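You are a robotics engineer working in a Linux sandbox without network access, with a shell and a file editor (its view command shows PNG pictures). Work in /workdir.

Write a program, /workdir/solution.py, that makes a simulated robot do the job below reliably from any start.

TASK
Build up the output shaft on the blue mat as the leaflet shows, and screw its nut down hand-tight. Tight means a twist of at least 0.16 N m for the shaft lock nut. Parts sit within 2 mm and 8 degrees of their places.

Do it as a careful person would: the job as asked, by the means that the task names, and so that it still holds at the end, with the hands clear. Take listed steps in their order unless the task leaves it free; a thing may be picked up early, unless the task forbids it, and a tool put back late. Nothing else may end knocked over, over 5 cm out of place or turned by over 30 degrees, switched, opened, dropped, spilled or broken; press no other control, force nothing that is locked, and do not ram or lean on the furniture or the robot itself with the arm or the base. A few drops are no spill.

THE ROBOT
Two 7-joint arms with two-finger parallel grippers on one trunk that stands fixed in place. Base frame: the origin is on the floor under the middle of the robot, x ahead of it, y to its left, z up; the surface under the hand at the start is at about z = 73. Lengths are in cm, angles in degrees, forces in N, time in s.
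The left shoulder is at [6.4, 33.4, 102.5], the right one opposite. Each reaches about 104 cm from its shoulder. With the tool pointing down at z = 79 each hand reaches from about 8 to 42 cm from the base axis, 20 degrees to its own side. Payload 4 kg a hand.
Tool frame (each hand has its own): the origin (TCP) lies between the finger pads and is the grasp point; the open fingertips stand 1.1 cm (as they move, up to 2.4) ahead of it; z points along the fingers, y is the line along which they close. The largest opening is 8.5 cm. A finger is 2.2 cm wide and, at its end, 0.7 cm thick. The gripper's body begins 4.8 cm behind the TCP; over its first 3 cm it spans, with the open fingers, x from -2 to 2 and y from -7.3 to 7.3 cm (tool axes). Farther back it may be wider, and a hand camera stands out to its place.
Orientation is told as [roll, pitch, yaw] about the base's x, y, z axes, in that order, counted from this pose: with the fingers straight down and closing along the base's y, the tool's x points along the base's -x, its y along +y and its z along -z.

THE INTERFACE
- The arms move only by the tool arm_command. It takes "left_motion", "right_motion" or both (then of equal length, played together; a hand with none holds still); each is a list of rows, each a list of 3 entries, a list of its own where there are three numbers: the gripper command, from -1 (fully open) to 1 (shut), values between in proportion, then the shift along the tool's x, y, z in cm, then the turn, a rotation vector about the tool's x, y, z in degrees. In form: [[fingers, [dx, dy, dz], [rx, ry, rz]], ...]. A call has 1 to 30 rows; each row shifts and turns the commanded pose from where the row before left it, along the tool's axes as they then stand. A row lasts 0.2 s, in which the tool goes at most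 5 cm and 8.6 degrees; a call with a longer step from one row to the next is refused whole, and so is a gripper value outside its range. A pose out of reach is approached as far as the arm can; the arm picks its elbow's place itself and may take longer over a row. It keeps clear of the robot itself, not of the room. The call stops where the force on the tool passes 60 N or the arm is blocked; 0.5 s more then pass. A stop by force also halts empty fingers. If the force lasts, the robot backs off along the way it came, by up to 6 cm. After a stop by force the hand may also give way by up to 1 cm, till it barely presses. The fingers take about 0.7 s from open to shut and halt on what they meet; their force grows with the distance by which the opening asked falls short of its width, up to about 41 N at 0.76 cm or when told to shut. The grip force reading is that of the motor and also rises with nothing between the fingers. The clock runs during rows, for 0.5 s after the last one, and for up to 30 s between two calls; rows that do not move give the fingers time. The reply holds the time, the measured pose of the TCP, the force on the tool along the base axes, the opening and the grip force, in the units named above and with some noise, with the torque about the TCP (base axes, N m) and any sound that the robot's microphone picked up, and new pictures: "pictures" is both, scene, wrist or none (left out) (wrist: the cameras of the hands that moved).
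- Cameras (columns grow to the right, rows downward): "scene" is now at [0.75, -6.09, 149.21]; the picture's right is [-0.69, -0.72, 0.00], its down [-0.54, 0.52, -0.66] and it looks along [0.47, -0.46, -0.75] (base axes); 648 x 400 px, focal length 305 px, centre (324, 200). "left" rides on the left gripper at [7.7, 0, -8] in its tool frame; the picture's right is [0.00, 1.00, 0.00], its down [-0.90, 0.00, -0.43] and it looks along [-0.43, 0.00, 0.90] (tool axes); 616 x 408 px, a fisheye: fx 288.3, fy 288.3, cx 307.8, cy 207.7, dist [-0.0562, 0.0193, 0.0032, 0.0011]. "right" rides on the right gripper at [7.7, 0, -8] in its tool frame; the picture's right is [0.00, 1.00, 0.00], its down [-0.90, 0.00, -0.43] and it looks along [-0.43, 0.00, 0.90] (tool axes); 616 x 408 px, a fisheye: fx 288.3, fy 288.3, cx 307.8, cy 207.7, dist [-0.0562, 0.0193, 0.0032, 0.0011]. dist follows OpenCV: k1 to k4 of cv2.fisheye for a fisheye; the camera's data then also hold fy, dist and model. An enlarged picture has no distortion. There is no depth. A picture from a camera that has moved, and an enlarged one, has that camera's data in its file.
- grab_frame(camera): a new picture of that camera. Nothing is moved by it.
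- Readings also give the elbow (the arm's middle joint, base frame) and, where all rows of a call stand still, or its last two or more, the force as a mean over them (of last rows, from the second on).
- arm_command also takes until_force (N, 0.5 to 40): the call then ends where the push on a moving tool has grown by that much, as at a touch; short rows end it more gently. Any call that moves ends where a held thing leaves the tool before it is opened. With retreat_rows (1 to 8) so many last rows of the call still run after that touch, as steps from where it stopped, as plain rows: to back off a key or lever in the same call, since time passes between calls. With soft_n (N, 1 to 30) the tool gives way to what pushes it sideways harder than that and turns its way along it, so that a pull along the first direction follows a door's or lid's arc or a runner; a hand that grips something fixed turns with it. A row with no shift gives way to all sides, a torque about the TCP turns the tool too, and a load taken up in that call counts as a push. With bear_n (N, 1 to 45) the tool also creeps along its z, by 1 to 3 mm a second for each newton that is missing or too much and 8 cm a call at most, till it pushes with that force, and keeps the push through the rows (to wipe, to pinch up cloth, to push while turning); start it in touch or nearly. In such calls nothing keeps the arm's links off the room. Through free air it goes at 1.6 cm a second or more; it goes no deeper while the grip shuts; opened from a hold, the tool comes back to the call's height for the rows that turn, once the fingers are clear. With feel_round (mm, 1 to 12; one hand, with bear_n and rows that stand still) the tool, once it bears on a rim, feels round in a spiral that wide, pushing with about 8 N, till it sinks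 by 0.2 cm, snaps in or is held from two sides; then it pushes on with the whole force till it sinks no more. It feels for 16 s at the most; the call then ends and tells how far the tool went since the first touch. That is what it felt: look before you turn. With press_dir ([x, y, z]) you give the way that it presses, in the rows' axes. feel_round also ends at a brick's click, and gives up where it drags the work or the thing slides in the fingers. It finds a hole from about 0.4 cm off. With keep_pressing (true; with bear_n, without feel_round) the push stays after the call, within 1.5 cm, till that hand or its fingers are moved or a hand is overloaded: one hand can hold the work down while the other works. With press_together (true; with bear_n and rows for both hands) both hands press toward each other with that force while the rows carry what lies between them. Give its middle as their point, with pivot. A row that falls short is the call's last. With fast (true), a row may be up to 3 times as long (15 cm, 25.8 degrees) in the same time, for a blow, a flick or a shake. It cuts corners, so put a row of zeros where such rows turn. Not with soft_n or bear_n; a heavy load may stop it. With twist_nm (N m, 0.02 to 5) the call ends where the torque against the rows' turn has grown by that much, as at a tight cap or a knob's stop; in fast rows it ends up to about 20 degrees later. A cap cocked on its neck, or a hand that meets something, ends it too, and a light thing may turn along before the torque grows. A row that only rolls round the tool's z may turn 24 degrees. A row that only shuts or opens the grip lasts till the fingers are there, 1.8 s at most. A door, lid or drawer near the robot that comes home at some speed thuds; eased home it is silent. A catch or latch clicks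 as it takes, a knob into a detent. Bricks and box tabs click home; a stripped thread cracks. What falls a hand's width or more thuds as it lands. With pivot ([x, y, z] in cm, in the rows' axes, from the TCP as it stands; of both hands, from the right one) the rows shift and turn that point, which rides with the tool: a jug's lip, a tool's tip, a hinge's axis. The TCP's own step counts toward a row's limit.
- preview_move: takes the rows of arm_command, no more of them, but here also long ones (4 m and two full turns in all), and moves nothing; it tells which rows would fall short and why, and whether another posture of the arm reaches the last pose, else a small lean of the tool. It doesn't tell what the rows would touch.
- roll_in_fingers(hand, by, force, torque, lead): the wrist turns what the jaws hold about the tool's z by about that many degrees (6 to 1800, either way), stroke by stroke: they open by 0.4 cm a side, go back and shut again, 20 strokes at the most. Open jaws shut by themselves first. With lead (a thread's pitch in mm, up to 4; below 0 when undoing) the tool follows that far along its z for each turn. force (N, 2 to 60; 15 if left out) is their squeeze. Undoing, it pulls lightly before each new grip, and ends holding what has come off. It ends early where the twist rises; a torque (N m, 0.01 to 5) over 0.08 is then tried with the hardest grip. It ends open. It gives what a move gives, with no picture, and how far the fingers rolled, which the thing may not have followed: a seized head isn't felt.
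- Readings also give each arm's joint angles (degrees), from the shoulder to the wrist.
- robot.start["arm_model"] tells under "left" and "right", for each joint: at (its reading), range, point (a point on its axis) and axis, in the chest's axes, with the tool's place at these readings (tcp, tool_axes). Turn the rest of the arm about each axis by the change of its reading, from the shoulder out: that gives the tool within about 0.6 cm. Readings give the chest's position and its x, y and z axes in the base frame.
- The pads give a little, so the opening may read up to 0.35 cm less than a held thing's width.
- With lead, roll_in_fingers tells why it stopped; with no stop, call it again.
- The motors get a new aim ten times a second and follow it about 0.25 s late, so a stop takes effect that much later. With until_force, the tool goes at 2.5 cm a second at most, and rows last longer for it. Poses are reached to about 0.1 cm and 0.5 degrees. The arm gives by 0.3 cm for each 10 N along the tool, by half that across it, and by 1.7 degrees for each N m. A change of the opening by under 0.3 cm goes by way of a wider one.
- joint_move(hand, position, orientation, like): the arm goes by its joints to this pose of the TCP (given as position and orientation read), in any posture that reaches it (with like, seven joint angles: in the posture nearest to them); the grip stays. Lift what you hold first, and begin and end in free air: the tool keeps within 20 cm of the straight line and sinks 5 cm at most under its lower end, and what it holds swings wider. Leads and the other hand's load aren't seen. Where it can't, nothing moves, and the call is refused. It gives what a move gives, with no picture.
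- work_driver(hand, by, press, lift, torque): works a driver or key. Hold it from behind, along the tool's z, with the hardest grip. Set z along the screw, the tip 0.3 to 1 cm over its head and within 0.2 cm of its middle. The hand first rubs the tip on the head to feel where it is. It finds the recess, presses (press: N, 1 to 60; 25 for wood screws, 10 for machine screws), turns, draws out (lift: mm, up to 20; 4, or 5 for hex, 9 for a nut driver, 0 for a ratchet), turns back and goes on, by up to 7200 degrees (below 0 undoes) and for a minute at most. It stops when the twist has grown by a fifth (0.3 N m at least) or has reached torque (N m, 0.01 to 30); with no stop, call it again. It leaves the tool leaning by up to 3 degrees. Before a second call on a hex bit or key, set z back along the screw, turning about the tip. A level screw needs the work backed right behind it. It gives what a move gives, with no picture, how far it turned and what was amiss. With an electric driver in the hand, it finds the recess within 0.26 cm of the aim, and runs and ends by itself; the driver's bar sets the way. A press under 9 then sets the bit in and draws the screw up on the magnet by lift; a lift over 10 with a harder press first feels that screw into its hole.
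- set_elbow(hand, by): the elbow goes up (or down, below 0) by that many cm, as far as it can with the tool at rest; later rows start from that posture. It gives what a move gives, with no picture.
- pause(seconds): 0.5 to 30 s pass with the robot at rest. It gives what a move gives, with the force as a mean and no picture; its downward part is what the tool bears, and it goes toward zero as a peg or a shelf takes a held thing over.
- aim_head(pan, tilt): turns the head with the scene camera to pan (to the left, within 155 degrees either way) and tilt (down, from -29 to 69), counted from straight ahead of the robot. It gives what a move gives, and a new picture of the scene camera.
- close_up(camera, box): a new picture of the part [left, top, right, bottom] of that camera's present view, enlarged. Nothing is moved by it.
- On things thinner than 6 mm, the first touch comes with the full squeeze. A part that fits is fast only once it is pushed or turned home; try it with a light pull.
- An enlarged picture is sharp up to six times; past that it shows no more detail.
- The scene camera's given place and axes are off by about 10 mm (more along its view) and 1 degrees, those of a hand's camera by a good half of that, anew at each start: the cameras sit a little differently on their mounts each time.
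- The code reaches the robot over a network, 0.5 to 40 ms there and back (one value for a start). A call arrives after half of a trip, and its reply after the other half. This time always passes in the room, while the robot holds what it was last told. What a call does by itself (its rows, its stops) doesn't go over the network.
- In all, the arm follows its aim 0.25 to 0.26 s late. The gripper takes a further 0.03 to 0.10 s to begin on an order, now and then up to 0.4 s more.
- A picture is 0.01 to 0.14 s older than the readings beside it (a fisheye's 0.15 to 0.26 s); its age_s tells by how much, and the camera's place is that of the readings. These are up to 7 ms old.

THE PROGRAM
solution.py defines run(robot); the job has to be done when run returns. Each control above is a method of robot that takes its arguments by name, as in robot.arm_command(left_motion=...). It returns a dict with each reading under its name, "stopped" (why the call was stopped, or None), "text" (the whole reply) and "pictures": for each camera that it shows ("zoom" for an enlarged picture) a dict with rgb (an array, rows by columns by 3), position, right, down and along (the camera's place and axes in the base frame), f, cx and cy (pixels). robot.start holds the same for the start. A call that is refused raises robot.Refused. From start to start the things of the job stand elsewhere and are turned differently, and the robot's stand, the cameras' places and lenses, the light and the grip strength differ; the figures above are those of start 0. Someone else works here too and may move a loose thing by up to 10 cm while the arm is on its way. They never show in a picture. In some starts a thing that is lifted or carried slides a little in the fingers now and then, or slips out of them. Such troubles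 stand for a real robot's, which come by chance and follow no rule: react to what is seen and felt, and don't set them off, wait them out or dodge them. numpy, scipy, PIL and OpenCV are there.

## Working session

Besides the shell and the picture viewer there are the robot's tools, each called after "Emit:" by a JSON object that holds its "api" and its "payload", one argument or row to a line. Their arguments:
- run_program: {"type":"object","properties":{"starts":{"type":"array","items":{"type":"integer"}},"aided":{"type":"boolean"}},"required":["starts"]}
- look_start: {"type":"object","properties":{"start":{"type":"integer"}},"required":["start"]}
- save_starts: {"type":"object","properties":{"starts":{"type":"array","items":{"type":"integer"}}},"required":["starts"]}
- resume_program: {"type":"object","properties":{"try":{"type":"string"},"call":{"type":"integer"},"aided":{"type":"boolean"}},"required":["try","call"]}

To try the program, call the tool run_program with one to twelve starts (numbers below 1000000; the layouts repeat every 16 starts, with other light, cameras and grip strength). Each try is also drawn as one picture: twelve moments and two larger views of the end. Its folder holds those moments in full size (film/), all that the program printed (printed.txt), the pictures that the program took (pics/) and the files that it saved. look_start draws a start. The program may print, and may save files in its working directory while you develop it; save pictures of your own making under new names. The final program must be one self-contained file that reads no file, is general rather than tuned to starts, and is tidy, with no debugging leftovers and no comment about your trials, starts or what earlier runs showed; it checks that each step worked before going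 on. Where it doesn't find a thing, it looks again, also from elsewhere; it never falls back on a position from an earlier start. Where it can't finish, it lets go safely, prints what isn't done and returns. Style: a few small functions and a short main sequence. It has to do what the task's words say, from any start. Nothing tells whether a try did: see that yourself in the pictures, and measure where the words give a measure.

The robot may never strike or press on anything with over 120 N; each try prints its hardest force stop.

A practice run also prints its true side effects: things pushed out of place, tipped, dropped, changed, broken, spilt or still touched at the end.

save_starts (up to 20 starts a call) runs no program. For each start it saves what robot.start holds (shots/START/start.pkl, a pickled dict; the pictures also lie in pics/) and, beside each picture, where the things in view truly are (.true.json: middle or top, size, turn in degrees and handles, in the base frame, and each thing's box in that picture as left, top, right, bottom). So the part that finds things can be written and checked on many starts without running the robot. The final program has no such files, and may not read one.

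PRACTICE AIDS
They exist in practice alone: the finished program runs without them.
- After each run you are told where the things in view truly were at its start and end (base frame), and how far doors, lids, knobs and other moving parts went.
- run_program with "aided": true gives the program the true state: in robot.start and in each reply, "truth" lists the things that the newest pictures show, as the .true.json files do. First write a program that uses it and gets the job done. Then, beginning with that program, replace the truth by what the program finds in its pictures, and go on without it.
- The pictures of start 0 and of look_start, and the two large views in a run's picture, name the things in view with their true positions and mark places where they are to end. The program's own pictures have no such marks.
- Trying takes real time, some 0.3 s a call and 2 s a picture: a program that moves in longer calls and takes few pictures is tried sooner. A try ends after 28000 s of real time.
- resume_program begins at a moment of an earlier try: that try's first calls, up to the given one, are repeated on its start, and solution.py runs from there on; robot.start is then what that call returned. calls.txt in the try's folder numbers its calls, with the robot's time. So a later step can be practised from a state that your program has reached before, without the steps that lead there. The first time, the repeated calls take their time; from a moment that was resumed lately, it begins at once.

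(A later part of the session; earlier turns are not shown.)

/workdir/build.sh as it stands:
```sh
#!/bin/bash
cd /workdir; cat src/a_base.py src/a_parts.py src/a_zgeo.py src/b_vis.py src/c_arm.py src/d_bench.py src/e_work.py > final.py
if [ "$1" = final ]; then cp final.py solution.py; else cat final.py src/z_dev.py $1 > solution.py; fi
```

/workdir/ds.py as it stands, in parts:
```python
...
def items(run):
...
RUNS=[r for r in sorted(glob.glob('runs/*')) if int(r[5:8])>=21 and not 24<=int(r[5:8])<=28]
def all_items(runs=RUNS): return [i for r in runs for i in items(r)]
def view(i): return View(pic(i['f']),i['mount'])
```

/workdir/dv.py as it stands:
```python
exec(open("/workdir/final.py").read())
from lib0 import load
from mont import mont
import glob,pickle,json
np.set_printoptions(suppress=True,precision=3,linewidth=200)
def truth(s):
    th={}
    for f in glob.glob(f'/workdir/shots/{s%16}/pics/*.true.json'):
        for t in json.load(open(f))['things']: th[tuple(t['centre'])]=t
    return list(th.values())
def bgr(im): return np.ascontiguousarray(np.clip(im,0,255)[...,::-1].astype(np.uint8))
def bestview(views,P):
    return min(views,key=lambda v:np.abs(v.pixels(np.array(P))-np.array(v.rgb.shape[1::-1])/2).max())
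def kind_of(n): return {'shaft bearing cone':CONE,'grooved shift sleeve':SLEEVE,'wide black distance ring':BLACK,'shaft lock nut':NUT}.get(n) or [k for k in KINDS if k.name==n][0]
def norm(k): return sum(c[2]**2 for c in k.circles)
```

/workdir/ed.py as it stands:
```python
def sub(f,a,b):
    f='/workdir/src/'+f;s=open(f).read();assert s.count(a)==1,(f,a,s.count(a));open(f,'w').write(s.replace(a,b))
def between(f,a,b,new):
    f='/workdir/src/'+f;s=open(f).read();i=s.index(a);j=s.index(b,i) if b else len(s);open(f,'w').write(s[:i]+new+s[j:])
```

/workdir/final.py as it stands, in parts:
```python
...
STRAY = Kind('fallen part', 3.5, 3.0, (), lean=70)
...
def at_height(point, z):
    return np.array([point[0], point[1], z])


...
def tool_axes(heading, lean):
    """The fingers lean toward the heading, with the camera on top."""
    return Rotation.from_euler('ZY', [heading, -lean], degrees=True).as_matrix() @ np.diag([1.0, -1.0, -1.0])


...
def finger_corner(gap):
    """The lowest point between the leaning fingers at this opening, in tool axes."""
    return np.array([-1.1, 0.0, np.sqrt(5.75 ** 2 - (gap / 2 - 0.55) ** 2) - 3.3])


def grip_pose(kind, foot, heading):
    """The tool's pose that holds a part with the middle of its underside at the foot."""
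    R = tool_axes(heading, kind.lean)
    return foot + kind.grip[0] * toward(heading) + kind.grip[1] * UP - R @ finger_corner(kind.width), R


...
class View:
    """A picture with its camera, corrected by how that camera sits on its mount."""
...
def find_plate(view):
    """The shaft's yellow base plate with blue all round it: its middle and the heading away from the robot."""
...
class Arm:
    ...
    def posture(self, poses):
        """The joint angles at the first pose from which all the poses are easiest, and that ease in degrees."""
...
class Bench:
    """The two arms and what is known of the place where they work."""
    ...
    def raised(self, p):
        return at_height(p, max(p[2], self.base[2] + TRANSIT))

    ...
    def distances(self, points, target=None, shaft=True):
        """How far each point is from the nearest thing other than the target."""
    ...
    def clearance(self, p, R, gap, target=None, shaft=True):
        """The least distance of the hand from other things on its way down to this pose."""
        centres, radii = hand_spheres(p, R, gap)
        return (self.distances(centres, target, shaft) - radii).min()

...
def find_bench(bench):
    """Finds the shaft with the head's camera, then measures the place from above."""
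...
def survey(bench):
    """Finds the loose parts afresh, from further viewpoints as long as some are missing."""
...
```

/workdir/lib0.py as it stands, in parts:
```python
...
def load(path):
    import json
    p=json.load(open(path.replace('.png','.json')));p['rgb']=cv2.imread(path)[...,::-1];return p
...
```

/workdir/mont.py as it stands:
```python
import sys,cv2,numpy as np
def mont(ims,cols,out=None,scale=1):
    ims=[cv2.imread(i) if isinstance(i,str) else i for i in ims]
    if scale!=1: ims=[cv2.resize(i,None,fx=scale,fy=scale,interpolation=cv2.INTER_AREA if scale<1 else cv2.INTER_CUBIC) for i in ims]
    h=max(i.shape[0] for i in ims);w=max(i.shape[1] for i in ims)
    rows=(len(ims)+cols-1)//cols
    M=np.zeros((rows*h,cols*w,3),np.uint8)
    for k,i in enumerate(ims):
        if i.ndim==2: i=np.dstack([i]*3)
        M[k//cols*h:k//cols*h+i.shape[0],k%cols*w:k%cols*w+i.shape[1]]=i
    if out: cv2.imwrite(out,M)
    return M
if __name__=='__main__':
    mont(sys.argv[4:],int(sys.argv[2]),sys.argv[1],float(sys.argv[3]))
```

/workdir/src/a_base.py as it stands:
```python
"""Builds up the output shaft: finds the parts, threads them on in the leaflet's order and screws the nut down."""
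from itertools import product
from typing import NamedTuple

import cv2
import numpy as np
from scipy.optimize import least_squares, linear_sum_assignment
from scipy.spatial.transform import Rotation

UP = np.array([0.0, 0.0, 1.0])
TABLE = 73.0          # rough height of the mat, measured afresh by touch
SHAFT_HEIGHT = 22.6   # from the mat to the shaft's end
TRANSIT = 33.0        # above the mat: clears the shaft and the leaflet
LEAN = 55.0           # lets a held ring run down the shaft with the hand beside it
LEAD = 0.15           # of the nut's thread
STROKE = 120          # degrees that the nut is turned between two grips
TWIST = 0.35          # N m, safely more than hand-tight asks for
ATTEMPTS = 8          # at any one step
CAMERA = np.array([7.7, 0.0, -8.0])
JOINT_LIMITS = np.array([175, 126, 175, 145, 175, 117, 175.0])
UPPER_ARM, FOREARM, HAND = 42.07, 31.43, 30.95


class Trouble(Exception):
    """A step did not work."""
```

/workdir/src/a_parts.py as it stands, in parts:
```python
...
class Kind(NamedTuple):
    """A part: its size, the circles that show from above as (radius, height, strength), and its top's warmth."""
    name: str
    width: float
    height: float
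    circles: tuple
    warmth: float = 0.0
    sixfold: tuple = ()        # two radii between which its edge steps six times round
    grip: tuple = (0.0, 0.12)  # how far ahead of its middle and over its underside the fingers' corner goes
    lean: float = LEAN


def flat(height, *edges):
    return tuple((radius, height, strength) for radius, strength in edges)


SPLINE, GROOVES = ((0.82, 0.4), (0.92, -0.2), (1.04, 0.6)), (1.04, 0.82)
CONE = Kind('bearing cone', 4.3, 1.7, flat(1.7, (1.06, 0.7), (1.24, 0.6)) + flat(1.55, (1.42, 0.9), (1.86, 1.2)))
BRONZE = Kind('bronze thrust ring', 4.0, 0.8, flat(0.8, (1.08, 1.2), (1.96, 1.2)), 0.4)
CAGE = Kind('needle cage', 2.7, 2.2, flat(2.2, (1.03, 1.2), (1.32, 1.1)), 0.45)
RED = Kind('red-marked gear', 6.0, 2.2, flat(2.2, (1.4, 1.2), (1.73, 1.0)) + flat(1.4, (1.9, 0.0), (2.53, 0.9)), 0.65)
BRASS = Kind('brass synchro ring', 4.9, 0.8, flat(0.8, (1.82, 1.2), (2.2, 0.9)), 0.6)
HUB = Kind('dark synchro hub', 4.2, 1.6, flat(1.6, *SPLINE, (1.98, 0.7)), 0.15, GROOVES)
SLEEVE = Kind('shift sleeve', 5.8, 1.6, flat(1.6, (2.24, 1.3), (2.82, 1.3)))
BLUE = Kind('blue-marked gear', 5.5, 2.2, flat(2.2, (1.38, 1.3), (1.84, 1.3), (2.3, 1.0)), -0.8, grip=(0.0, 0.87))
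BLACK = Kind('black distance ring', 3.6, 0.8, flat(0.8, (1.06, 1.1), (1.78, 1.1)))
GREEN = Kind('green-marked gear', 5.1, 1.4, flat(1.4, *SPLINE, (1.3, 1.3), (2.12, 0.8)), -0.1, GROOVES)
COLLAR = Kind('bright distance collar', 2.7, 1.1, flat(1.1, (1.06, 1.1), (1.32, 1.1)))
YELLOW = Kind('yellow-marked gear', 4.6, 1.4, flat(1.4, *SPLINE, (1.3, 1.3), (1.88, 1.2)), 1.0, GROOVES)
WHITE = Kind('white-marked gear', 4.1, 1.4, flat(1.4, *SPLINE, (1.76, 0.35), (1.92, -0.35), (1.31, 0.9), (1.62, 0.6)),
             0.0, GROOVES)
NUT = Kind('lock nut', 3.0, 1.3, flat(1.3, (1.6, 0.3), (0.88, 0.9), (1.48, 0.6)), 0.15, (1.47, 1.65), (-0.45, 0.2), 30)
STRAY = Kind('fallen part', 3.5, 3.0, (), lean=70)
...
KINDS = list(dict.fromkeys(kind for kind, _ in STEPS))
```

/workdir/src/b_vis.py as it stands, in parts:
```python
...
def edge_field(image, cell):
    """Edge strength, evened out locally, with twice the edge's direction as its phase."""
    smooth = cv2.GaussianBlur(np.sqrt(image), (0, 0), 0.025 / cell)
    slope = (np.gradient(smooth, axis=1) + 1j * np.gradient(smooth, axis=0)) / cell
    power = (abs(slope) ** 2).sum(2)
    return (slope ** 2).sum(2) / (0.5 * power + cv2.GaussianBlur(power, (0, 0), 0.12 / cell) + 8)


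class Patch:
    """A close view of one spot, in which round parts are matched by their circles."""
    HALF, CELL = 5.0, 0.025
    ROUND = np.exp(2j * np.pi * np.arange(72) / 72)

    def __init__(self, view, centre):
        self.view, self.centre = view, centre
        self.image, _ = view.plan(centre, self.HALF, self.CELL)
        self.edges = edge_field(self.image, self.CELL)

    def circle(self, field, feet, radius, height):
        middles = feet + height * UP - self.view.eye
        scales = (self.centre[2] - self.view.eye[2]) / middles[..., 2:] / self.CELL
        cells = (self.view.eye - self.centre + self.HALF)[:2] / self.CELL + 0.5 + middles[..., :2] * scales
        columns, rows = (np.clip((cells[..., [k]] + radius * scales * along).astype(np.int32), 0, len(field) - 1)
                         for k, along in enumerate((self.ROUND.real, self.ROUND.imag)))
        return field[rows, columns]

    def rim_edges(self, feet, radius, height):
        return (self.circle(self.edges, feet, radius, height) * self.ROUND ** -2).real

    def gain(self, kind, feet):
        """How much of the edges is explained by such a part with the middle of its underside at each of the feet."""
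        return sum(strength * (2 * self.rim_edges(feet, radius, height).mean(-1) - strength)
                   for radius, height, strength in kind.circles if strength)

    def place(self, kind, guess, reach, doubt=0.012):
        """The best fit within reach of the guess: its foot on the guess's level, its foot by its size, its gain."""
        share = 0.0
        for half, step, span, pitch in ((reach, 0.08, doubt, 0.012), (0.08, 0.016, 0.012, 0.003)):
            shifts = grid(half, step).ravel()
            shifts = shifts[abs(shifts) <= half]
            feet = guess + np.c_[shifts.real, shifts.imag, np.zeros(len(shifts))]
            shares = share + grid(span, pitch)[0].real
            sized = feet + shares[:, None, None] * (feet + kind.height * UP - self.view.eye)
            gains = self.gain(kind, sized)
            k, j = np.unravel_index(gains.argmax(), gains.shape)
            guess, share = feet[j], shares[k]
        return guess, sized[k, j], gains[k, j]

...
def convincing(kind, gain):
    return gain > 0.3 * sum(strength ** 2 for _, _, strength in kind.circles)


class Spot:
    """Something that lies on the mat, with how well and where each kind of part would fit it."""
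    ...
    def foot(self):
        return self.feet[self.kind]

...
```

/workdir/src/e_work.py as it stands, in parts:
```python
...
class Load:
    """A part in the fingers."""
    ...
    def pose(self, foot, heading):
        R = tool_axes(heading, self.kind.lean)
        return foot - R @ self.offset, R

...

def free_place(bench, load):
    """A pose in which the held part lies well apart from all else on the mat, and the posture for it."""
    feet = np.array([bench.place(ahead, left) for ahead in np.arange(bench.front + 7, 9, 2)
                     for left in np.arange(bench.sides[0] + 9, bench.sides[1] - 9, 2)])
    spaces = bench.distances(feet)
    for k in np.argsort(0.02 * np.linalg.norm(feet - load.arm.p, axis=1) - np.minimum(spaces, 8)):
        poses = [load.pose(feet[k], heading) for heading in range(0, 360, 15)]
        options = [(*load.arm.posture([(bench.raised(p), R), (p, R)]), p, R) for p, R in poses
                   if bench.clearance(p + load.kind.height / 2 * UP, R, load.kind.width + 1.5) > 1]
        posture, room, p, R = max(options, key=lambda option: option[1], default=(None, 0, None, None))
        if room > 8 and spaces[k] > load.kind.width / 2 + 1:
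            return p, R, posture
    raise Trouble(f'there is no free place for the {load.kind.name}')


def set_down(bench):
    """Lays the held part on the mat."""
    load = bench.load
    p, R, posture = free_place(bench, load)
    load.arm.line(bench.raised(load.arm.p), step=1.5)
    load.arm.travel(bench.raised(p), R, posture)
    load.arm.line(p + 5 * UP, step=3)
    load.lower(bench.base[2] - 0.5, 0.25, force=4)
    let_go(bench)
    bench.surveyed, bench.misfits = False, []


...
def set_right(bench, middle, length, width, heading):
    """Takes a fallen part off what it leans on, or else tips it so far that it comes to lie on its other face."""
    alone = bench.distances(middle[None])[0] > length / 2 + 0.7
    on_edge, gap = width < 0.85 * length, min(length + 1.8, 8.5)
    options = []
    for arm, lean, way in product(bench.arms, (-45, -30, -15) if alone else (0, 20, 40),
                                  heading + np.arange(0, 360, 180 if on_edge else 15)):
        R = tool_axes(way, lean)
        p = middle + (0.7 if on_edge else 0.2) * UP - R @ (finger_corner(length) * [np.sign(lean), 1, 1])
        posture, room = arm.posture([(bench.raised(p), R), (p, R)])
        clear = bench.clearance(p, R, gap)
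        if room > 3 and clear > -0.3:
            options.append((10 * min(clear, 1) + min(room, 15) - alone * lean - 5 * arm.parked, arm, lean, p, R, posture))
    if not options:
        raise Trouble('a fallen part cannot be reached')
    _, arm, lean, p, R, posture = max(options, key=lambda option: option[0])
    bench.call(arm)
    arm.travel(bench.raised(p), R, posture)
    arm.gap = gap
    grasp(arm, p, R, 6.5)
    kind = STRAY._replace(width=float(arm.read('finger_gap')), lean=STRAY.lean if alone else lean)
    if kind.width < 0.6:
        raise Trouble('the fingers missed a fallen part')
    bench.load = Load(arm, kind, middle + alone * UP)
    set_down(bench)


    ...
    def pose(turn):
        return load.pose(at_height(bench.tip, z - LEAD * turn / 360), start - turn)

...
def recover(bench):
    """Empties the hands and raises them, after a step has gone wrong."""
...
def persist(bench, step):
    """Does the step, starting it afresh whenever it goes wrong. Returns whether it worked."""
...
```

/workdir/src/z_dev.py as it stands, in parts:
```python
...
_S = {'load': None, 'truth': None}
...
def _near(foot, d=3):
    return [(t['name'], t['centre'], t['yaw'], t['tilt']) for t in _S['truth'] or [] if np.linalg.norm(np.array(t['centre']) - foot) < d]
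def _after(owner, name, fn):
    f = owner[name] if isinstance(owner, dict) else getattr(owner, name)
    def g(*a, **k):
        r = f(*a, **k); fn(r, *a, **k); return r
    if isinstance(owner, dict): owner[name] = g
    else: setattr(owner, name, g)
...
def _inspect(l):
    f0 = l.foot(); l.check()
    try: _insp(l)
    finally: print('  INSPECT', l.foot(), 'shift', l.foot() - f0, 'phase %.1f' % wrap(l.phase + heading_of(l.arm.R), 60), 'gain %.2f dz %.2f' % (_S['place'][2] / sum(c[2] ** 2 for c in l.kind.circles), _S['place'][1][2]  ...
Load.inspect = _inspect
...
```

```bash
cd /workdir && python3 - <<'E'
from ed import *
sub('a_parts.py',"    sixfold: tuple = ()        # two radii between which its edge steps six times round\n","    teeth: int = 0\n    sixfold: tuple = ()        # two radii between which its edge steps six times round\n")
between('a_parts.py',"SPLINE, GROOVES","STRAY =",'''SPLINE, GROOVES = ((0.82, 0.4), (0.92, -0.2), (1.04, 0.6)), (1.04, 0.82)
CONE = Kind('bearing cone', 4.3, 1.7, flat(1.7, (1.06, 0.7), (1.24, 0.6)) + flat(1.55, (1.42, 0.9), (1.86, 1.2)))
BRONZE = Kind('bronze thrust ring', 4.0, 0.8, flat(0.8, (1.08, 1.2), (1.96, 1.2)), 0.4)
CAGE = Kind('needle cage', 2.7, 2.2, flat(2.2, (1.03, 1.2), (1.32, 1.1)), 0.45)
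RED = Kind('red-marked gear', 6.0, 2.2, flat(2.2, (1.4, 1.2), (1.73, 1.0)) + flat(1.4, (1.9, 0), (2.53, 0.9)), 0.65, 36)
BRASS = Kind('brass synchro ring', 4.9, 0.8, flat(0.8, (1.82, 1.2), (2.2, 0.9)), 0.6)
HUB = Kind('dark synchro hub', 4.2, 1.6, flat(1.6, *SPLINE, (1.98, 0.7)), 0.15, sixfold=GROOVES)
SLEEVE = Kind('shift sleeve', 5.8, 1.6, flat(1.6, (2.24, 1.3), (2.82, 1.3)))
BLUE = Kind('blue-marked gear', 5.5, 2.2, flat(2.2, (1.38, 1.3), (1.84, 1.3), (2.3, 1.0)), -0.8, 32, grip=(0.0, 0.87))
BLACK = Kind('black distance ring', 3.6, 0.8, flat(0.8, (1.06, 1.1), (1.78, 1.1)))
GREEN = Kind('green-marked gear', 5.1, 1.4, flat(1.4, *SPLINE, (1.3, 1.3), (2.12, 0.8)), -0.1, 30, GROOVES)
COLLAR = Kind('bright distance collar', 2.7, 1.1, flat(1.1, (1.06, 1.1), (1.32, 1.1)))
YELLOW = Kind('yellow-marked gear', 4.6, 1.4, flat(1.4, *SPLINE, (1.3, 1.0), (1.88, 0.9)), 1.0, 27, GROOVES)
WHITE = Kind('white-marked gear', 4.1, 1.4, flat(1.4, *SPLINE, (1.31, 0.5), (1.62, 0.3)), 0.0, 24, GROOVES)
NUT = Kind('lock nut', 3.0, 1.3, flat(1.3, (1.6, 0.3), (0.88, 0.9), (1.48, 0.6)), 0.15, 0, (1.47, 1.65), (-0.45, 0.2), 30)
''')
sub('b_vis.py',"    ROUND = np.exp(2j * np.pi * np.arange(72) / 72)\n","    ROUND, FINE = (np.exp(2j * np.pi * np.arange(count) / count) for count in (72, 144))\n")
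sub('b_vis.py',"        self.edges = edge_field(self.image, self.CELL)\n","        self.edges, self.grey = edge_field(self.image, self.CELL), np.sqrt(self.image).mean(2)\n")
sub('b_vis.py',"def circle(self, field, feet, radius, height):","def circle(self, field, feet, radius, height, ring=ROUND):")
sub('b_vis.py',"enumerate((self.ROUND.real, self.ROUND.imag))","enumerate((ring.real, ring.imag))")
between('b_vis.py',"    def gain(self","    def place(self",'''    def toothed(self, kind, feet):
        """How clearly the gear's number of teeth shows round its rim: about 1 where it is this gear."""
        grey = self.circle(self.grey, feet, kind.width / 2 - 0.26, kind.circles[-1][1], self.FINE)
        return abs(grey @ self.FINE ** kind.teeth) / len(self.FINE) / (0.55 * grey.std(-1) + 0.03)

    def gain(self, kind, feet):
        """How much of the edges is explained by such a part with the middle of its underside at each of the feet."""
        return sum((strength * (2 * self.rim_edges(feet, radius, height).mean(-1) - strength)
                    for radius, height, strength in kind.circles if strength),
                   2 * self.toothed(kind, feet) - 1 if kind.teeth else 0)

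''')
sub('b_vis.py',"return gain > 0.3 * sum(strength ** 2 for _, _, strength in kind.circles)","return gain > 0.3 * sum((strength ** 2 for _, _, strength in kind.circles), kind.teeth > 0)")
sub('z_dev.py',"sum(c[2] ** 2 for c in l.kind.circles)","(sum(c[2] ** 2 for c in l.kind.circles) + (l.kind.teeth > 0))")
E
sed -i 's/^def norm(k): .*/def norm(k): return sum(c[2]**2 for c in k.circles)+(k.teeth>0)/' dv.py; ./build.sh
cat > t_m.py <<'E'
from ds import *
import sys,time
I=all_items([r for r in RUNS if len(sys.argv)<2 or any(a in r for a in sys.argv[1:])]);print(len(I))
for k in KINDS:
    H=[];J={'I':[],'S':[]};t=0
    for i in I:
        if kind_of(i['kind']) is not k: continue
        if i['what']=='H':
            t=time.time();s=Spot(view(i),i['foot'],1.5);t=time.time()-t;o=max((x for x in KINDS if x is not k),key=s.scores.get)
            H.append((s.scores[k]/norm(k),s.scores[k]-s.scores[o],np.linalg.norm(s.feet[k]-i['foot']),s.sized[k][2]-i['foot'][2],o.name[:6],i['run']+'/'+i['f'][-8:-5]))
        else:
            P=Patch(view(i),i['foot']+UP);foot,sized,g=P.place(k,i['foot'],0.9,doubt=0.048)
            J[i['what']].append((g/norm(k),np.linalg.norm(foot-i['foot']),sized[2]-foot[2],i['run']+'/'+i['f'][-8:-5]))
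    if not H: continue
    a=min(H);b=min(H,key=lambda h:h[1])
    print('%-12s n %d H min %.2f (%s) med %.2f margin %.2f %s (%s) shift %.2f dz %.2f..%.2f t %.1f'%(k.name[:12],len(H),a[0],a[5],np.median([h[0] for h in H]),b[1],b[4],b[5],max(h[2] for h in H),min(h[3] for h in H),max(h[3] for h in H),t))
    for w,L in J.items():
        if L: print('      %s min %.2f (%s) med %.2f shift %.2f dz %.2f..%.2f'%(w,min(L)[0],min(L)[3],np.median([l[0] for l in L]),max(l[1] for l in L),min(l[2] for l in L),max(l[2] for l in L)))
E
python3 t_m.py
```

```text
267
bearing cone n 11 H min 0.77 (023_start3/066) med 0.83 margin 1.21 bright (029_start6/064) shift 0.02 dz -0.13..0.13 t 0.5
      I min 0.81 (023_start3/489) med 0.84 shift 0.04 dz -0.19..0.00
      S min 0.67 (023_start3/494) med 0.73 shift 0.06 dz -0.19..0.00
bronze thrus n 9 H min 1.17 (021_start3/097) med 1.27 margin 2.07 bearin (021_start6/291) shift 0.02 dz -0.25..0.05 t 0.5
      I min 1.07 (021_start2/103) med 1.20 shift 0.02 dz -0.11..0.04
      S min 0.99 (021_start2/109) med 1.18 shift 0.04 dz -0.25..0.00
needle cage  n 13 H min 0.89 (021_start6/316) med 0.93 margin 1.11 bright (021_start3/124) shift 0.02 dz -0.17..0.13 t 0.4
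      I min 0.68 (023_start8/128) med 0.83 shift 0.02 dz -0.22..-0.06
      S min 0.62 (021_start2/263) med 0.71 shift 0.02 dz -0.22..-0.06
red-marked g n 9 H min 0.95 (021_start7/163) med 1.02 margin 3.21 brass  (021_start7/163) shift 0.05 dz -0.23..-0.05 t 0.5
      I min 0.90 (021_start7/170) med 0.95 shift 0.07 dz -0.24..-0.06
      S min 0.71 (021_start7/215) med 0.78 shift 0.04 dz -0.18..0.00
brass synchr n 11 H min 0.98 (021_start7/229) med 1.14 margin 1.29 black  (029_start6/178) shift 0.02 dz -0.14..0.05 t 0.4
      I min 1.14 (029_start2/178) med 1.21 shift 0.02 dz -0.10..0.11
      S min 1.11 (021_start2/287) med 1.18 shift 0.02 dz -0.11..0.07
dark synchro n 6 H min 1.16 (029_start6/203) med 1.32 margin 1.60 lock n (029_start6/203) shift 0.02 dz -0.18..0.09 t 0.4
      I min 1.06 (029_start6/210) med 1.24 shift 0.02 dz -0.14..0.07
      S min 0.94 (029_start6/216) med 1.03 shift 0.02 dz -0.14..0.03
shift sleeve n 5 H min 0.74 (021_start2/226) med 1.06 margin 2.72 dark s (021_start2/226) shift 0.02 dz -0.14..-0.04 t 0.5
      I min 0.79 (029_start2/227) med 1.06 shift 0.02 dz -0.16..-0.03
      S min 0.71 (029_start2/233) med 1.09 shift 0.00 dz -0.11..0.00
blue-marked  n 6 H min 0.93 (023_start3/285) med 0.96 margin 2.27 bearin (029_start2/291) shift 0.02 dz -0.20..0.05 t 0.4
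      I min 0.91 (023_start3/293) med 0.93 shift 0.02 dz -0.16..0.07
      S min 0.80 (023_start3/362) med 0.85 shift 0.02 dz -0.15..0.00
black distan n 5 H min 1.08 (029_start6/350) med 1.16 margin 1.54 dark s (029_start6/350) shift 0.02 dz -0.14..0.26 t 0.4
      I min 0.80 (023_start3/379) med 0.97 shift 0.11 dz -0.16..0.21
      S min 0.73 (023_start3/384) med 0.79 shift 0.04 dz -0.23..0.00
green-marked n 4 H min 1.14 (021_start7/424) med 1.16 margin 2.28 bright (029_start2/338) shift 0.02 dz -0.09..0.05 t 0.5
      I min 1.06 (021_start7/431) med 1.15 shift 0.00 dz -0.12..0.07
      S min 0.93 (021_start2/356) med 0.99 shift 0.08 dz -0.27..0.00
bright dista n 3 H min 1.15 (021_start7/448) med 1.15 margin 2.03 green- (029_start2/361) shift 0.02 dz -0.05..0.00 t 0.4
      I min 0.54 (029_start2/369) med 0.55 shift 0.04 dz -0.15..0.03
      S min 0.72 (021_start7/461) med 0.73 shift 0.00 dz -0.07..0.03
yellow-marke n 3 H min 1.08 (029_start2/385) med 1.10 margin 1.61 bright (029_start2/385) shift 0.02 dz -0.09..0.00 t 0.4
      I min 1.10 (029_start2/392) med 1.11 shift 0.02 dz -0.10..0.04
      S min 1.03 (029_start2/397) med 1.10 shift 0.00 dz -0.07..-0.03
white-marked n 8 H min 1.02 (029_start2/578) med 1.15 margin 1.23 dark s (029_start2/578) shift 0.08 dz -0.14..0.18 t 0.5
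      I min 1.13 (029_start2/506) med 1.36 shift 0.02 dz -0.03..-0.03
      S min 0.95 (029_start2/511) med 0.98 shift 0.05 dz -0.07..0.07
lock nut     n 1 H min 1.59 (023_start3/525) med 1.59 margin 2.52 dark s (023_start3/525) shift 0.00 dz 0.37..0.37 t 0.3
      I min 1.32 (023_start3/532) med 1.32 shift 0.00 dz 0.38..0.38
      S min 1.29 (023_start3/537) med 1.29 shift 0.00 dz 0.35..0.35
```

```bash
cd /workdir && cat > src/x_flip.py <<'E'
def _flip(bench):
    survey(bench)
    todo = [next(s for s in bench.spots if s.kind is k) for k in (CONE, RED, BLUE, BRASS, SLEEVE, NUT)]
    for s in todo:
        print('FLIP', s.kind.name)
        bench.spots.remove(s)
        try: set_right(bench, s.foot, s.kind.width, s.kind.width, 0)
        except Trouble as t: print('FLIPFAIL', t); recover(bench); bench.spots.append(s); continue
        s.feet[s.kind] = _S['freed']; bench.spots.append(s)
    survey(bench)
    for s in bench.spots: print('  SPOT', s.foot, sorted([(round(float(v), 2), k.name[:8]) for k, v in s.scores.items()])[-2:], _near(s.foot + UP))
_after(_G, 'free_place', lambda r, b, l: _S.update(freed=at_height(r[0] + r[1] @ l.offset, b.base[2])))
def _run(robot):
    bench = Bench(robot)
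    find_bench(bench); _flip(bench)
    bench.surveyed = False
    while len(bench.steps) > 8 and persist(bench, install): pass
E
./build.sh src/x_flip.py
```

```text
(no output)
```

Emit:
{"api": "run_program", "payload": {
  "starts": [0,1],
  "aided": true
}}

```text
start 0: the program ran to its end; ended at 86 s after 58 calls; force stops 0; side effects: os high bearing is still touched; picture: runs/030_start0/film.png
truly, at the start (base frame, cm): shaft bearing cone middle [61.8, -34.3, 73.8], turned 142.0 degrees; bronze thrust ring middle [28.0, -70.6, 73.4], turned -176.0 degrees; needle cage middle [60.3, -19.9, 74.1], turned 5.0 degrees; red-marked gear middle [53.6, -39.2, 74.1], turned 154.0 degrees; brass synchro ring middle [25.9, -59.8, 73.4], turned -11.0 degrees; dark synchro hub middle [53.4, -25.3, 73.8], turned 172.0 degrees; grooved shift sleeve middle [36.8, -57.5, 73.8], turned 128.0 degrees; needle cage middle [40.4, -74.4, 74.1], turned -164.0 degrees; brass synchro ring middle [72.4, -32.8, 73.4], turned -133.0 degrees; blue-marked gear middle [36.1, -44.7, 74.1], turned 10.0 degrees; wide black distance ring middle [66.8, -40.1, 73.4], turned 47.0 degrees; green-marked gear middle [29.2, -50.3, 73.7], turned -45.0 degrees; bright distance collar middle [34.3, -65.8, 73.5], turned 123.0 degrees; yellow-marked gear middle [44.9, -33.7, 73.7], turned -40.0 degrees; white-marked gear middle [65.9, -25.8, 73.7], turned 36.0 degrees; shaft bearing cone middle [42.9, -65.4, 73.8], turned 77.0 degrees
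truly, at the end (base frame, cm): shaft bearing cone middle [61.8, -34.3, 73.8], turned 142.0 degrees; bronze thrust ring middle [28.0, -70.6, 73.4], turned -176.0 degrees; needle cage middle [60.3, -19.9, 74.1], turned 5.0 degrees; red-marked gear middle [53.6, -39.2, 74.1], turned 154.0 degrees; brass synchro ring middle [25.9, -59.8, 73.4], turned -11.0 degrees; dark synchro hub middle [53.4, -25.3, 73.8], turned 172.0 degrees; grooved shift sleeve middle [36.8, -57.5, 73.8], turned 128.0 degrees; needle cage middle [40.4, -74.4, 74.1], turned -164.0 degrees; brass synchro ring middle [72.4, -32.8, 73.4], turned -133.0 degrees; blue-marked gear middle [36.1, -44.7, 74.1], turned 10.0 degrees; wide black distance ring middle [66.8, -40.1, 73.4], turned 47.0 degrees; green-marked gear middle [29.2, -50.3, 73.7], turned -45.0 degrees; bright distance collar middle [34.3, -65.8, 73.5], turned 123.0 degrees; yellow-marked gear middle [44.9, -33.7, 73.7], turned -40.0 degrees; white-marked gear middle [65.9, -25.8, 73.7], turned 36.0 degrees; shaft bearing cone middle [42.9, -65.2, 73.9], turned 77.0 degrees
       ~~~~^^^^^^^^^^^^^
  File "solution.py", line 1239, in _run
    find_bench(bench); _flip(bench)
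                       ~~~~~^^^^^^^
  File "solution.py", line 1232, in _flip
    except Trouble as t: print('FLIPFAIL', t); recover(bench); bench.spots.append(s); continue
                                               ~~~~~~~^^^^^^^
  File "solution.py", line 1120, in recover
    set_down(bench)
    ~~~~~~~~^^^^^^^
  File "solution.py", line 915, in set_down
    p, R, posture = free_place(bench, load)
                    ~~~~~~~~~~^^^^^^^^^^^^^
  File "solution.py", line 1184, in g
    r = f(*a, **k); fn(r, *a, **k); return r
  File "solution.py", line 1184, in g
    r = f(*a, **k); fn(r, *a, **k); return r
  File "solution.py", line 909, in free_place
    raise Trouble(f'there is no free place for the {load.kind.name}')
<run_path>.Trouble: there is no free place for the fallen part

start 1: the program ran to its end; ended at 94 s after 56 calls; force stops 0; side effects: os high bearing is still touched; picture: runs/030_start1/film.png
truly, at the start (base frame, cm): shaft bearing cone middle [64.2, 19.7, 73.8], turned -168.0 degrees; bronze thrust ring middle [70.9, -37.1, 73.4], turned -80.0 degrees; needle cage middle [57.7, 29.6, 74.1], turned 69.0 degrees; red-marked gear middle [56.9, 1.1, 74.1], turned 163.0 degrees; brass synchro ring middle [61.0, -25.9, 73.4], turned 12.0 degrees; dark synchro hub middle [56.4, 17.9, 73.8], turned -160.0 degrees; grooved shift sleeve middle [68.3, -14.3, 73.8], turned 164.0 degrees; needle cage middle [74.5, -24.7, 74.1], turned -87.0 degrees; brass synchro ring middle [76.0, 27.8, 73.4], turned -106.0 degrees; blue-marked gear middle [57.8, -8.3, 74.1], turned 30.0 degrees; wide black distance ring middle [75.2, 14.5, 73.4], turned 98.0 degrees; green-marked gear middle [68.4, -22.7, 73.7], turned -3.0 degrees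; bright distance collar middle [77.3, -34.1, 73.5], turned -157.0 degrees; yellow-marked gear middle [64.7, 12.0, 73.7], turned 9.0 degrees; white-marked gear middle [66.4, 29.4, 73.7], turned 88.0 degrees; shaft bearing cone middle [76.6, -14.0, 73.8], turned 136.0 degrees
truly, at the end (base frame, cm): shaft bearing cone middle [64.2, 19.7, 73.8], turned -168.0 degrees; bronze thrust ring middle [70.9, -37.1, 73.4], turned -80.0 degrees; needle cage middle [57.7, 29.6, 74.1], turned 69.0 degrees; red-marked gear middle [56.9, 1.1, 74.1], turned 163.0 degrees; brass synchro ring middle [61.0, -25.9, 73.4], turned 12.0 degrees; dark synchro hub middle [56.4, 17.9, 73.8], turned -160.0 degrees; grooved shift sleeve middle [68.3, -14.3, 73.8], turned 164.0 degrees; needle cage middle [74.5, -24.7, 74.1], turned -87.0 degrees; brass synchro ring middle [76.0, 27.8, 73.4], turned -106.0 degrees; blue-marked gear middle [57.8, -8.3, 74.1], turned 30.0 degrees; wide black distance ring middle [75.2, 14.5, 73.4], turned 98.0 degrees; green-marked gear middle [68.4, -22.7, 73.7], turned -3.0 degrees; bright distance collar middle [77.3, -34.1, 73.5], turned -157.0 degrees; yellow-marked gear middle [64.7, 12.0, 73.7], turned 9.0 degrees; white-marked gear middle [66.4, 29.4, 73.7], turned 88.0 degrees; shaft bearing cone middle [76.6, -13.9, 73.9], turned 136.0 degrees
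       ~~~~^^^^^^^^^^^^^
  File "solution.py", line 1239, in _run
    find_bench(bench); _flip(bench)
                       ~~~~~^^^^^^^
  File "solution.py", line 1232, in _flip
    except Trouble as t: print('FLIPFAIL', t); recover(bench); bench.spots.append(s); continue
                                               ~~~~~~~^^^^^^^
  File "solution.py", line 1120, in recover
    set_down(bench)
    ~~~~~~~~^^^^^^^
  File "solution.py", line 915, in set_down
    p, R, posture = free_place(bench, load)
                    ~~~~~~~~~~^^^^^^^^^^^^^
  File "solution.py", line 1184, in g
    r = f(*a, **k); fn(r, *a, **k); return r
  File "solution.py", line 1184, in g
    r = f(*a, **k); fn(r, *a, **k); return r
  File "solution.py", line 909, in free_place
    raise Trouble(f'there is no free place for the {load.kind.name}')
<run_path>.Trouble: there is no free place for the fallen part
```

```bash
cd /workdir; for r in 030_start0 030_start1; do echo == $r; grep -v "^   #\|^     \|^$\|^STATE\|  END\|  FIT\|LOWERED" runs/$r/printed.txt | sed 's/shift \[[^]]*\]//; s/np.float64//g' | cut -c1-200; done | head -230
```

```text
== 030_start0
BENCH [ 48.04 -50.21  73.  ] -45.80691528320311 (array([ 63.6 , -54.83,  73.5 ]), (21.152112086976643), (-48.80691528320311)) ((-34.92512063072594), (35.38219717844306))
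  FELT 95.61879270537479
SURVEY 18 of 18 
FLIP bearing cone
FLIPFAIL there is no free place for the fallen part
Traceback (most recent call last):
  File "solution.py", line 1231, in _flip
    try: set_right(bench, s.foot, s.kind.width, s.kind.width, 0)
  File "solution.py", line 965, in set_right
    set_down(bench)
    ~~~~~~~~^^^^^^^
  File "solution.py", line 915, in set_down
    p, R, posture = free_place(bench, load)
  File "solution.py", line 1184, in g
    r = f(*a, **k); fn(r, *a, **k); return r
  File "solution.py", line 1184, in g
    r = f(*a, **k); fn(r, *a, **k); return r
  File "solution.py", line 909, in free_place
    raise Trouble(f'there is no free place for the {load.kind.name}')
<run_path>.Trouble: there is no free place for the fallen part
During handling of the above exception, another exception occurred:
Traceback (most recent call last):
  File "solution.py", line 1222, in run
    try: _run(_Spy(robot))
  File "solution.py", line 1239, in _run
    find_bench(bench); _flip(bench)
  File "solution.py", line 1232, in _flip
    except Trouble as t: print('FLIPFAIL', t); recover(bench); bench.spots.append(s); continue
  File "solution.py", line 1120, in recover
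    set_down(bench)
    ~~~~~~~~^^^^^^^
  File "solution.py", line 915, in set_down
    p, R, posture = free_place(bench, load)
  File "solution.py", line 1184, in g
    r = f(*a, **k); fn(r, *a, **k); return r
  File "solution.py", line 1184, in g
    r = f(*a, **k); fn(r, *a, **k); return r
  File "solution.py", line 909, in free_place
    raise Trouble(f'there is no free place for the {load.kind.name}')
<run_path>.Trouble: there is no free place for the fallen part
== 030_start1
BENCH [69.52 -2.   73.  ] 4.884981308350689e-15 (array([82.7 ,  4.69, 73.5 ]), (21.013381989927886), (-1.9999999999999951)) ((-34.875), (34.875))
  FELT 95.5811685013431
SURVEY 18 of 18 
FLIP bearing cone
FLIPFAIL there is no free place for the fallen part
Traceback (most recent call last):
  File "solution.py", line 1231, in _flip
    try: set_right(bench, s.foot, s.kind.width, s.kind.width, 0)
  File "solution.py", line 965, in set_right
    set_down(bench)
    ~~~~~~~~^^^^^^^
  File "solution.py", line 915, in set_down
    p, R, posture = free_place(bench, load)
  File "solution.py", line 1184, in g
    r = f(*a, **k); fn(r, *a, **k); return r
  File "solution.py", line 1184, in g
    r = f(*a, **k); fn(r, *a, **k); return r
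  File "solution.py", line 909, in free_place
    raise Trouble(f'there is no free place for the {load.kind.name}')
<run_path>.Trouble: there is no free place for the fallen part
During handling of the above exception, another exception occurred:
Traceback (most recent call last):
  File "solution.py", line 1222, in run
    try: _run(_Spy(robot))
  File "solution.py", line 1239, in _run
    find_bench(bench); _flip(bench)
  File "solution.py", line 1232, in _flip
    except Trouble as t: print('FLIPFAIL', t); recover(bench); bench.spots.append(s); continue
  File "solution.py", line 1120, in recover
    set_down(bench)
    ~~~~~~~~^^^^^^^
  File "solution.py", line 915, in set_down
    p, R, posture = free_place(bench, load)
  File "solution.py", line 1184, in g
    r = f(*a, **k); fn(r, *a, **k); return r
  File "solution.py", line 1184, in g
    r = f(*a, **k); fn(r, *a, **k); return r
  File "solution.py", line 909, in free_place
    raise Trouble(f'there is no free place for the {load.kind.name}')
<run_path>.Trouble: there is no free place for the fallen part
```

```bash
cd /workdir && grep -A22 "^SURVEY" runs/030_start1/printed.txt | cut -c1-200; cat > t_fp.py <<'E'
from dv import *
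import re,time,sys
class Rb:
    def __init__(s,n): s.start=pickle.load(open(f'shots/{n}/start.pkl','rb'))
def bench_of(n):
    b=Bench(Rb(n));T=truth(n)
    pl=find_plate(View(b.robot.start['pictures']['scene']));b.base=at_height(pl[0],73);b.heading=pl[1]
    b.leaflet=(b.place(13.5,0),21+5,b.heading);b.sides=(-35,35);b.front=-19
    class S: pass
    for t in T:
        try: k=kind_of(t['name'])
        except Exception: continue
        s=S();s.kind=k;s.foot=at_height(t['centre'],73);b.spots.append(s)
    return b
if __name__=='__main__':
  for n in (0,1):
    b=bench_of(n);print(n,len(b.spots),b.base,b.heading)
    feet=np.array([b.place(a,l) for a in np.arange(b.front+5,9,2) for l in np.arange(-28,28,2)]);sp=b.distances(feet)
    print('spaces',np.sort(sp)[::-1][:60:4])
    for arm in b.arms:
      for lean in (70,60):
        best=[]
        for f,s in zip(feet,sp):
            if s<3: continue
            for h in range(0,360,15):
                R=tool_axes(h,lean);p=f+2.1*UP-R@finger_corner(4.3)*[0,0,1]
                p=f+2.1*UP-R@np.array([0.3,0,1.2])
                c=b.clearance(p,R,5.8)
                if c>0: best.append((round(c,1),round(s,1),round(arm.posture([(b.raised(p),R),(p,R)])[1]),h,(f-b.base)[:2].round().tolist()))
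        ok=[x for x in best if x[2]>4];print(arm.side,lean,len(best),len(ok),[tuple(map(float,x[:4]))+(x[4],) for x in sorted(ok,key=lambda x:-min(x[0],1.5)-min(x[1],6))[:5]])
E
grep -h STATE runs/029_start[26]/printed.txt | cut -c1-330 | sed -n '1p;19p'; python3 t_fp.py
```

```text
SURVEY 18 of 18 
     shift sleeve [ 68.17 -14.27  72.98] 3.78 
     red-marked gear [56.86  1.14 72.98] 4.29 
     brass synchro ring [ 60.83 -25.8   72.98] 2.43 
     brass synchro ring [75.95 27.8  72.98] 2.47 
     green-marked gear [ 68.24 -22.67  72.98] 4.20 
     bearing cone [ 76.42 -13.93  72.98] 2.84 
     yellow-marked gear [64.6  12.01 72.98] 3.55 
     bronze thrust ring [ 60.73 -33.64  72.98] 2.23 
     bearing cone [64.21 19.62 72.98] 3.15 
     dark synchro hub [56.4  17.94 72.98] 1.00 
     white-marked gear [66.42 29.42 72.98] 3.03 
     blue-marked gear [57.7  -8.27 72.98] 5.53 
     black distance ring [75.2  14.49 72.98] 2.80 
     lock nut [77.76  7.39 72.98] 1.83 
     needle cage [ 74.39 -24.67  72.98] 2.62 
     needle cage [57.65 29.58 72.98] 2.75 
     bright distance collar [ 77.09 -34.13  72.98] 2.53 
     bronze thrust ring [ 70.69 -37.12  72.98] 3.11
FLIP bearing cone
   #52 86.5 jointr  p [75.65, -13.76, 106.03] F [-0.3, 0.2, -0.3] T [-0.01, -0.04, 0.01] gap 8.51 q [11, 39, -30, 70, 64, 56, 105]  
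   #53 88.4 arm_cr  p [75.58, -13.83, 82.04] F [0.4, -1.2, 0.0] T [0.01, -0.02, 0.02] gap 6.13 q [18, 55, -16, 85, 91, 38, 65]  
   #54 91.5 arm_cr {'until_force': 6} p [75.6, -13.68, 75.63] F [0.6, -0.7, 0.0] T [0.0, 0.04, 0.01] gap 6.13 q [20, 61, -13, 84, 99, 37, 55]  
STATE 4 {'done': 0, 'base': [48.30000305175781, -51.47500991821289, 73.0], 'heading': -44.99999999999997, 'leaflet': [[56.54189773863127, -62.34190155332854, 73.5], 21.372302461363397, -44.99999999999997], 'sides': [-35.426047579527406, 35.53211791254266], 'front': -18.98581815381812, 'arms': [[[0.0, 0.0, 0.0, 0.0, 0.0, 0.0], Fa
STATE 4 {'done': 0, 'base': [69.28549194335938, -1.4242911338806152, 73.0], 'heading': 1.1457743644714333, 'leaflet': [[82.80701328384622, -4.970155728952369, 73.5], 21.048290217187784, -3.8542256355285667], 'sides': [-35.01949971962751, 35.17846947542946], 'front': -18.779256330342577, 'arms': [[[0.0, 0.0, 0.0, 0.0, 0.0, 0.0], 
0 16 [ 48.583 -49.9    73.   ] -46.735706329345675
spaces [5.795 4.528 4.129 4.031 4.    3.823 3.696 3.507 3.404 3.4   3.4   3.4   3.288 3.199 3.124]
right 70 226 58 [(0.4, 5.1, 13.0, 270.0, [-5.0, 9.0]), (1.1, 4.3, 10.0, 270.0, [5.0, 18.0]), (0.3, 5.1, 5.0, 285.0, [-5.0, 9.0]), (0.8, 4.5, 9.0, 240.0, [-7.0, 10.0]), (0.5, 4.5, 14.0, 255.0, [-7.0, 10.0])]
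right 60 512 250 [(0.7, 5.8, 23.0, 285.0, [13.0, 4.0]), (1.7, 4.9, 10.0, 165.0, [-30.0, -9.0]), (1.3, 5.1, 21.0, 270.0, [-5.0, 9.0]), (1.1, 5.1, 15.0, 285.0, [-5.0, 9.0]), (0.3, 5.8, 8.0, 255.0, [13.0, 4.0])]
left 70 226 52 [(0.4, 5.1, 9.0, 270.0, [-5.0, 9.0]), (1.1, 4.3, 8.0, 270.0, [5.0, 18.0]), (0.3, 5.1, 12.0, 285.0, [-5.0, 9.0]), (1.0, 3.9, 9.0, 270.0, [-4.0, 10.0]), (0.3, 4.5, 11.0, 270.0, [-7.0, 10.0])]
left 60 512 114 [(1.6, 4.9, 6.0, 285.0, [-30.0, -9.0]), (1.3, 5.1, 15.0, 270.0, [-5.0, 9.0]), (1.1, 5.1, 16.0, 285.0, [-5.0, 9.0]), (1.1, 4.9, 6.0, 270.0, [-30.0, -9.0]), (0.9, 5.1, 7.0, 255.0, [-5.0, 9.0])]
1 16 [70.5   -0.875 73.   ] 6.994405055138486e-15
spaces [5.923 5.087 4.676 4.391 4.244 4.019 4.    3.929 3.73  3.583 3.531 3.4   3.4   3.39  3.279]
right 70 252 110 [(2.1, 5.9, 5.0, 30.0, [-12.0, -16.0]), (1.1, 5.9, 11.0, 75.0, [-14.0, -16.0]), (1.1, 5.9, 6.0, 0.0, [-12.0, -16.0]), (1.0, 5.9, 14.0, 90.0, [-14.0, -16.0]), (1.0, 5.9, 12.0, 75.0, [-12.0, -16.0])]
right 60 675 328 [(2.9, 5.9, 9.0, 0.0, [-14.0, -18.0]), (1.9, 5.9, 8.0, 30.0, [-14.0, -18.0]), (1.7, 5.9, 10.0, 45.0, [-14.0, -18.0]), (1.5, 5.9, 20.0, 75.0, [-14.0, -18.0]), (1.7, 5.9, 22.0, 90.0, [-14.0, -18.0])]
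left 70 252 103 [(2.8, 5.9, 11.0, 0.0, [-14.0, -18.0]), (2.8, 5.9, 15.0, 345.0, [-14.0, -18.0]), (1.8, 5.9, 12.0, 0.0, [-14.0, -16.0]), (1.3, 5.9, 15.0, 330.0, [-14.0, -18.0]), (1.1, 5.9, 14.0, 345.0, [-14.0, -16.0])]
left 60 675 382 [(2.9, 5.9, 19.0, 0.0, [-14.0, -18.0]), (2.3, 5.9, 9.0, 15.0, [-14.0, -18.0]), (1.7, 5.9, 23.0, 330.0, [-14.0, -18.0]), (2.9, 5.9, 23.0, 345.0, [-14.0, -18.0]), (1.8, 5.9, 20.0, 0.0, [-14.0, -16.0])]
```

```bash
cd /workdir && python3 - <<'E'
from ed import *
between('e_work.py',"def free_place","def set_down",'''def free_place(bench, load):
    """The pose in which the held part lies on the mat with the most room round it, and the posture for it."""
    feet = np.array([bench.place(ahead, left) for ahead in np.arange(bench.front + 6, 9, 1.5)
                     for left in np.arange(bench.sides[0] + 8, bench.sides[1] - 8, 1.5)])
    spaces = np.minimum(bench.distances(feet) - load.kind.width / 2, 6)
    options = []
    for k in np.argsort(0.01 * np.linalg.norm(feet - load.arm.p, axis=1) - spaces)[:80]:
        for p, R in (load.pose(feet[k], heading) for heading in range(0, 360, 15)):
            clear = bench.clearance(p, R, load.kind.width + 1.5)
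            if clear > 0 and spaces[k] > 0.5:
                posture, room = load.arm.posture([(bench.raised(p), R), (p, R)])
                options += [(spaces[k] + 2 * min(clear, 1) + min(room, 15) / 8, p, R, posture)] * int(room > 4)
        if len(options) > 40:
            break
    if not options:
        raise Trouble(f'there is no free place for the {load.kind.name}')
    return max(options, key=lambda option: option[0])[1:]


''')
sub('e_work.py',"""    bench.load = Load(arm, kind, middle + alone * UP)
""","""    bench.load = Load(arm, kind, middle + alone * UP)
    bench.load.offset -= alone * length / 2 * tool_axes(0, kind.lean)[2]
""")
E
./build.sh src/x_flip.py; cat > t_fp2.py <<'E'
from t_fp import *
for n in (0,1,2,3):
  b=bench_of(n)
  for s in list(b.spots)[:6]:
    for flip in (0,1):
      arm=b.arms[0];b.spots.remove(s);k=STRAY._replace(width=s.kind.width) if flip else s.kind
      if flip: R=tool_axes(0,-45);p=s.foot+0.2*UP-R@(finger_corner(k.width)*[-1,1,1])
      else: p,R=grip_pose(k,s.foot,0)
      arm.measured=lambda:(p,R);arm.p=p
      l=Load(arm,k,s.foot+flip*UP);l.offset-=flip*k.width/2*tool_axes(0,k.lean)[2];t=time.time()
      try:
        pp,RR,q=free_place(b,l);f=pp+RR@l.offset;print(n,s.kind.name[:8],flip,'z %.1f space %.1f clear %.1f t %.1f'%(pp[2]-73,b.distances(f[None])[0]-k.width/2,b.clearance(pp,RR,k.width+1.5),time.time()-t),end=' | ')
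      except Trouble as e: print(n,e,end=' | ')
      b.spots.append(s)
    print()
E
python3 t_fp2.py
```

```text
0 bearing  0 z 2.3 space 4.1 clear 1.3 t 0.1 | 0 bearing  1 z 2.2 space 3.9 clear 0.6 t 0.3 | 
0 bronze t 0 z 2.3 space 4.0 clear 0.9 t 0.1 | 0 bronze t 1 z 2.1 space 2.6 clear 0.5 t 0.6 | 
0 needle c 0 z 2.4 space 4.7 clear 1.1 t 0.1 | 0 needle c 1 z 1.5 space 3.3 clear 0.1 t 0.7 | 
0 red-mark 0 z 2.1 space 3.1 clear 1.1 t 0.1 | 0 red-mark 1 z 3.0 space 3.0 clear 1.2 t 0.3 | 
0 brass sy 0 z 2.2 space 6.2 clear 1.2 t 0.4 | 0 brass sy 1 z 2.5 space 5.6 clear 0.6 t 0.8 | 
0 dark syn 0 z 2.3 space 6.2 clear 1.3 t 0.1 | 0 dark syn 1 z 2.2 space 6.2 clear 2.6 t 0.2 | 
1 bearing  0 z 2.3 space 4.3 clear 1.1 t 0.1 | 1 bearing  1 z 2.2 space 4.2 clear 0.9 t 0.2 | 
1 bronze t 0 z 2.3 space 4.3 clear 2.2 t 0.1 | 1 bronze t 1 z 2.1 space 4.3 clear 0.7 t 0.1 | 
1 needle c 0 z 2.4 space 5.0 clear 2.7 t 0.1 | 1 needle c 1 z 1.5 space 3.9 clear 1.8 t 0.2 | 
1 red-mark 0 z 2.1 space 5.4 clear 3.7 t 0.1 | 1 red-mark 1 z 3.0 space 5.4 clear 4.8 t 0.1 | 
1 brass sy 0 z 2.2 space 6.5 clear 3.6 t 0.1 | 1 brass sy 1 z 2.5 space 6.5 clear 4.2 t 0.2 | 
1 dark syn 0 z 2.3 space 4.2 clear 2.1 t 0.1 | 1 dark syn 1 z 2.2 space 4.2 clear 0.8 t 0.1 | 
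2 bearing  0 z 2.3 space 6.8 clear 2.5 t 0.1 | 2 bearing  1 z 2.2 space 6.8 clear 0.9 t 0.5 | 
2 bronze t 0 z 2.3 space 3.8 clear 1.0 t 0.3 | 2 bronze t 1 z 2.1 space 3.8 clear 0.5 t 0.6 | 
2 needle c 0 z 2.4 space 4.5 clear 1.0 t 0.3 | 2 needle c 1 z 1.5 space 2.2 clear 0.1 t 0.8 | 
2 red-mark 0 z 2.1 space 5.4 clear 1.4 t 0.2 | 2 red-mark 1 z 3.0 space 5.4 clear 2.0 t 0.2 | 
2 brass sy 0 z 2.2 space 6.3 clear 2.1 t 0.2 | 2 brass sy 1 z 2.5 space 6.0 clear 0.5 t 0.7 | 
2 dark syn 0 z 2.3 space 5.0 clear 1.8 t 0.1 | 2 dark syn 1 z 2.2 space 5.0 clear 3.0 t 0.2 | 
3 bearing  0 z 2.3 space 4.4 clear 1.3 t 0.2 | 3 bearing  1 z 2.2 space 3.9 clear 0.8 t 0.2 | 
3 bronze t 0 z 2.3 space 4.1 clear 1.4 t 0.2 | 3 bronze t 1 z 2.1 space 2.9 clear 0.8 t 0.3 | 
3 needle c 0 z 2.4 space 4.3 clear 1.6 t 0.1 | 3 needle c 1 z 1.5 space 3.8 clear 0.5 t 0.6 | 
3 red-mark 0 z 2.1 space 4.1 clear 1.0 t 0.2 | 3 red-mark 1 z 3.0 space 4.1 clear 0.8 t 0.2 | 
3 brass sy 0 z 2.2 space 6.9 clear 4.6 t 0.1 | 3 brass sy 1 z 2.5 space 6.2 clear 1.6 t 0.2 | 
3 dark syn 0 z 2.3 space 7.1 clear 2.1 t 0.1 | 3 dark syn 1 z 2.2 space 6.9 clear 3.2 t 0.3 | 
```

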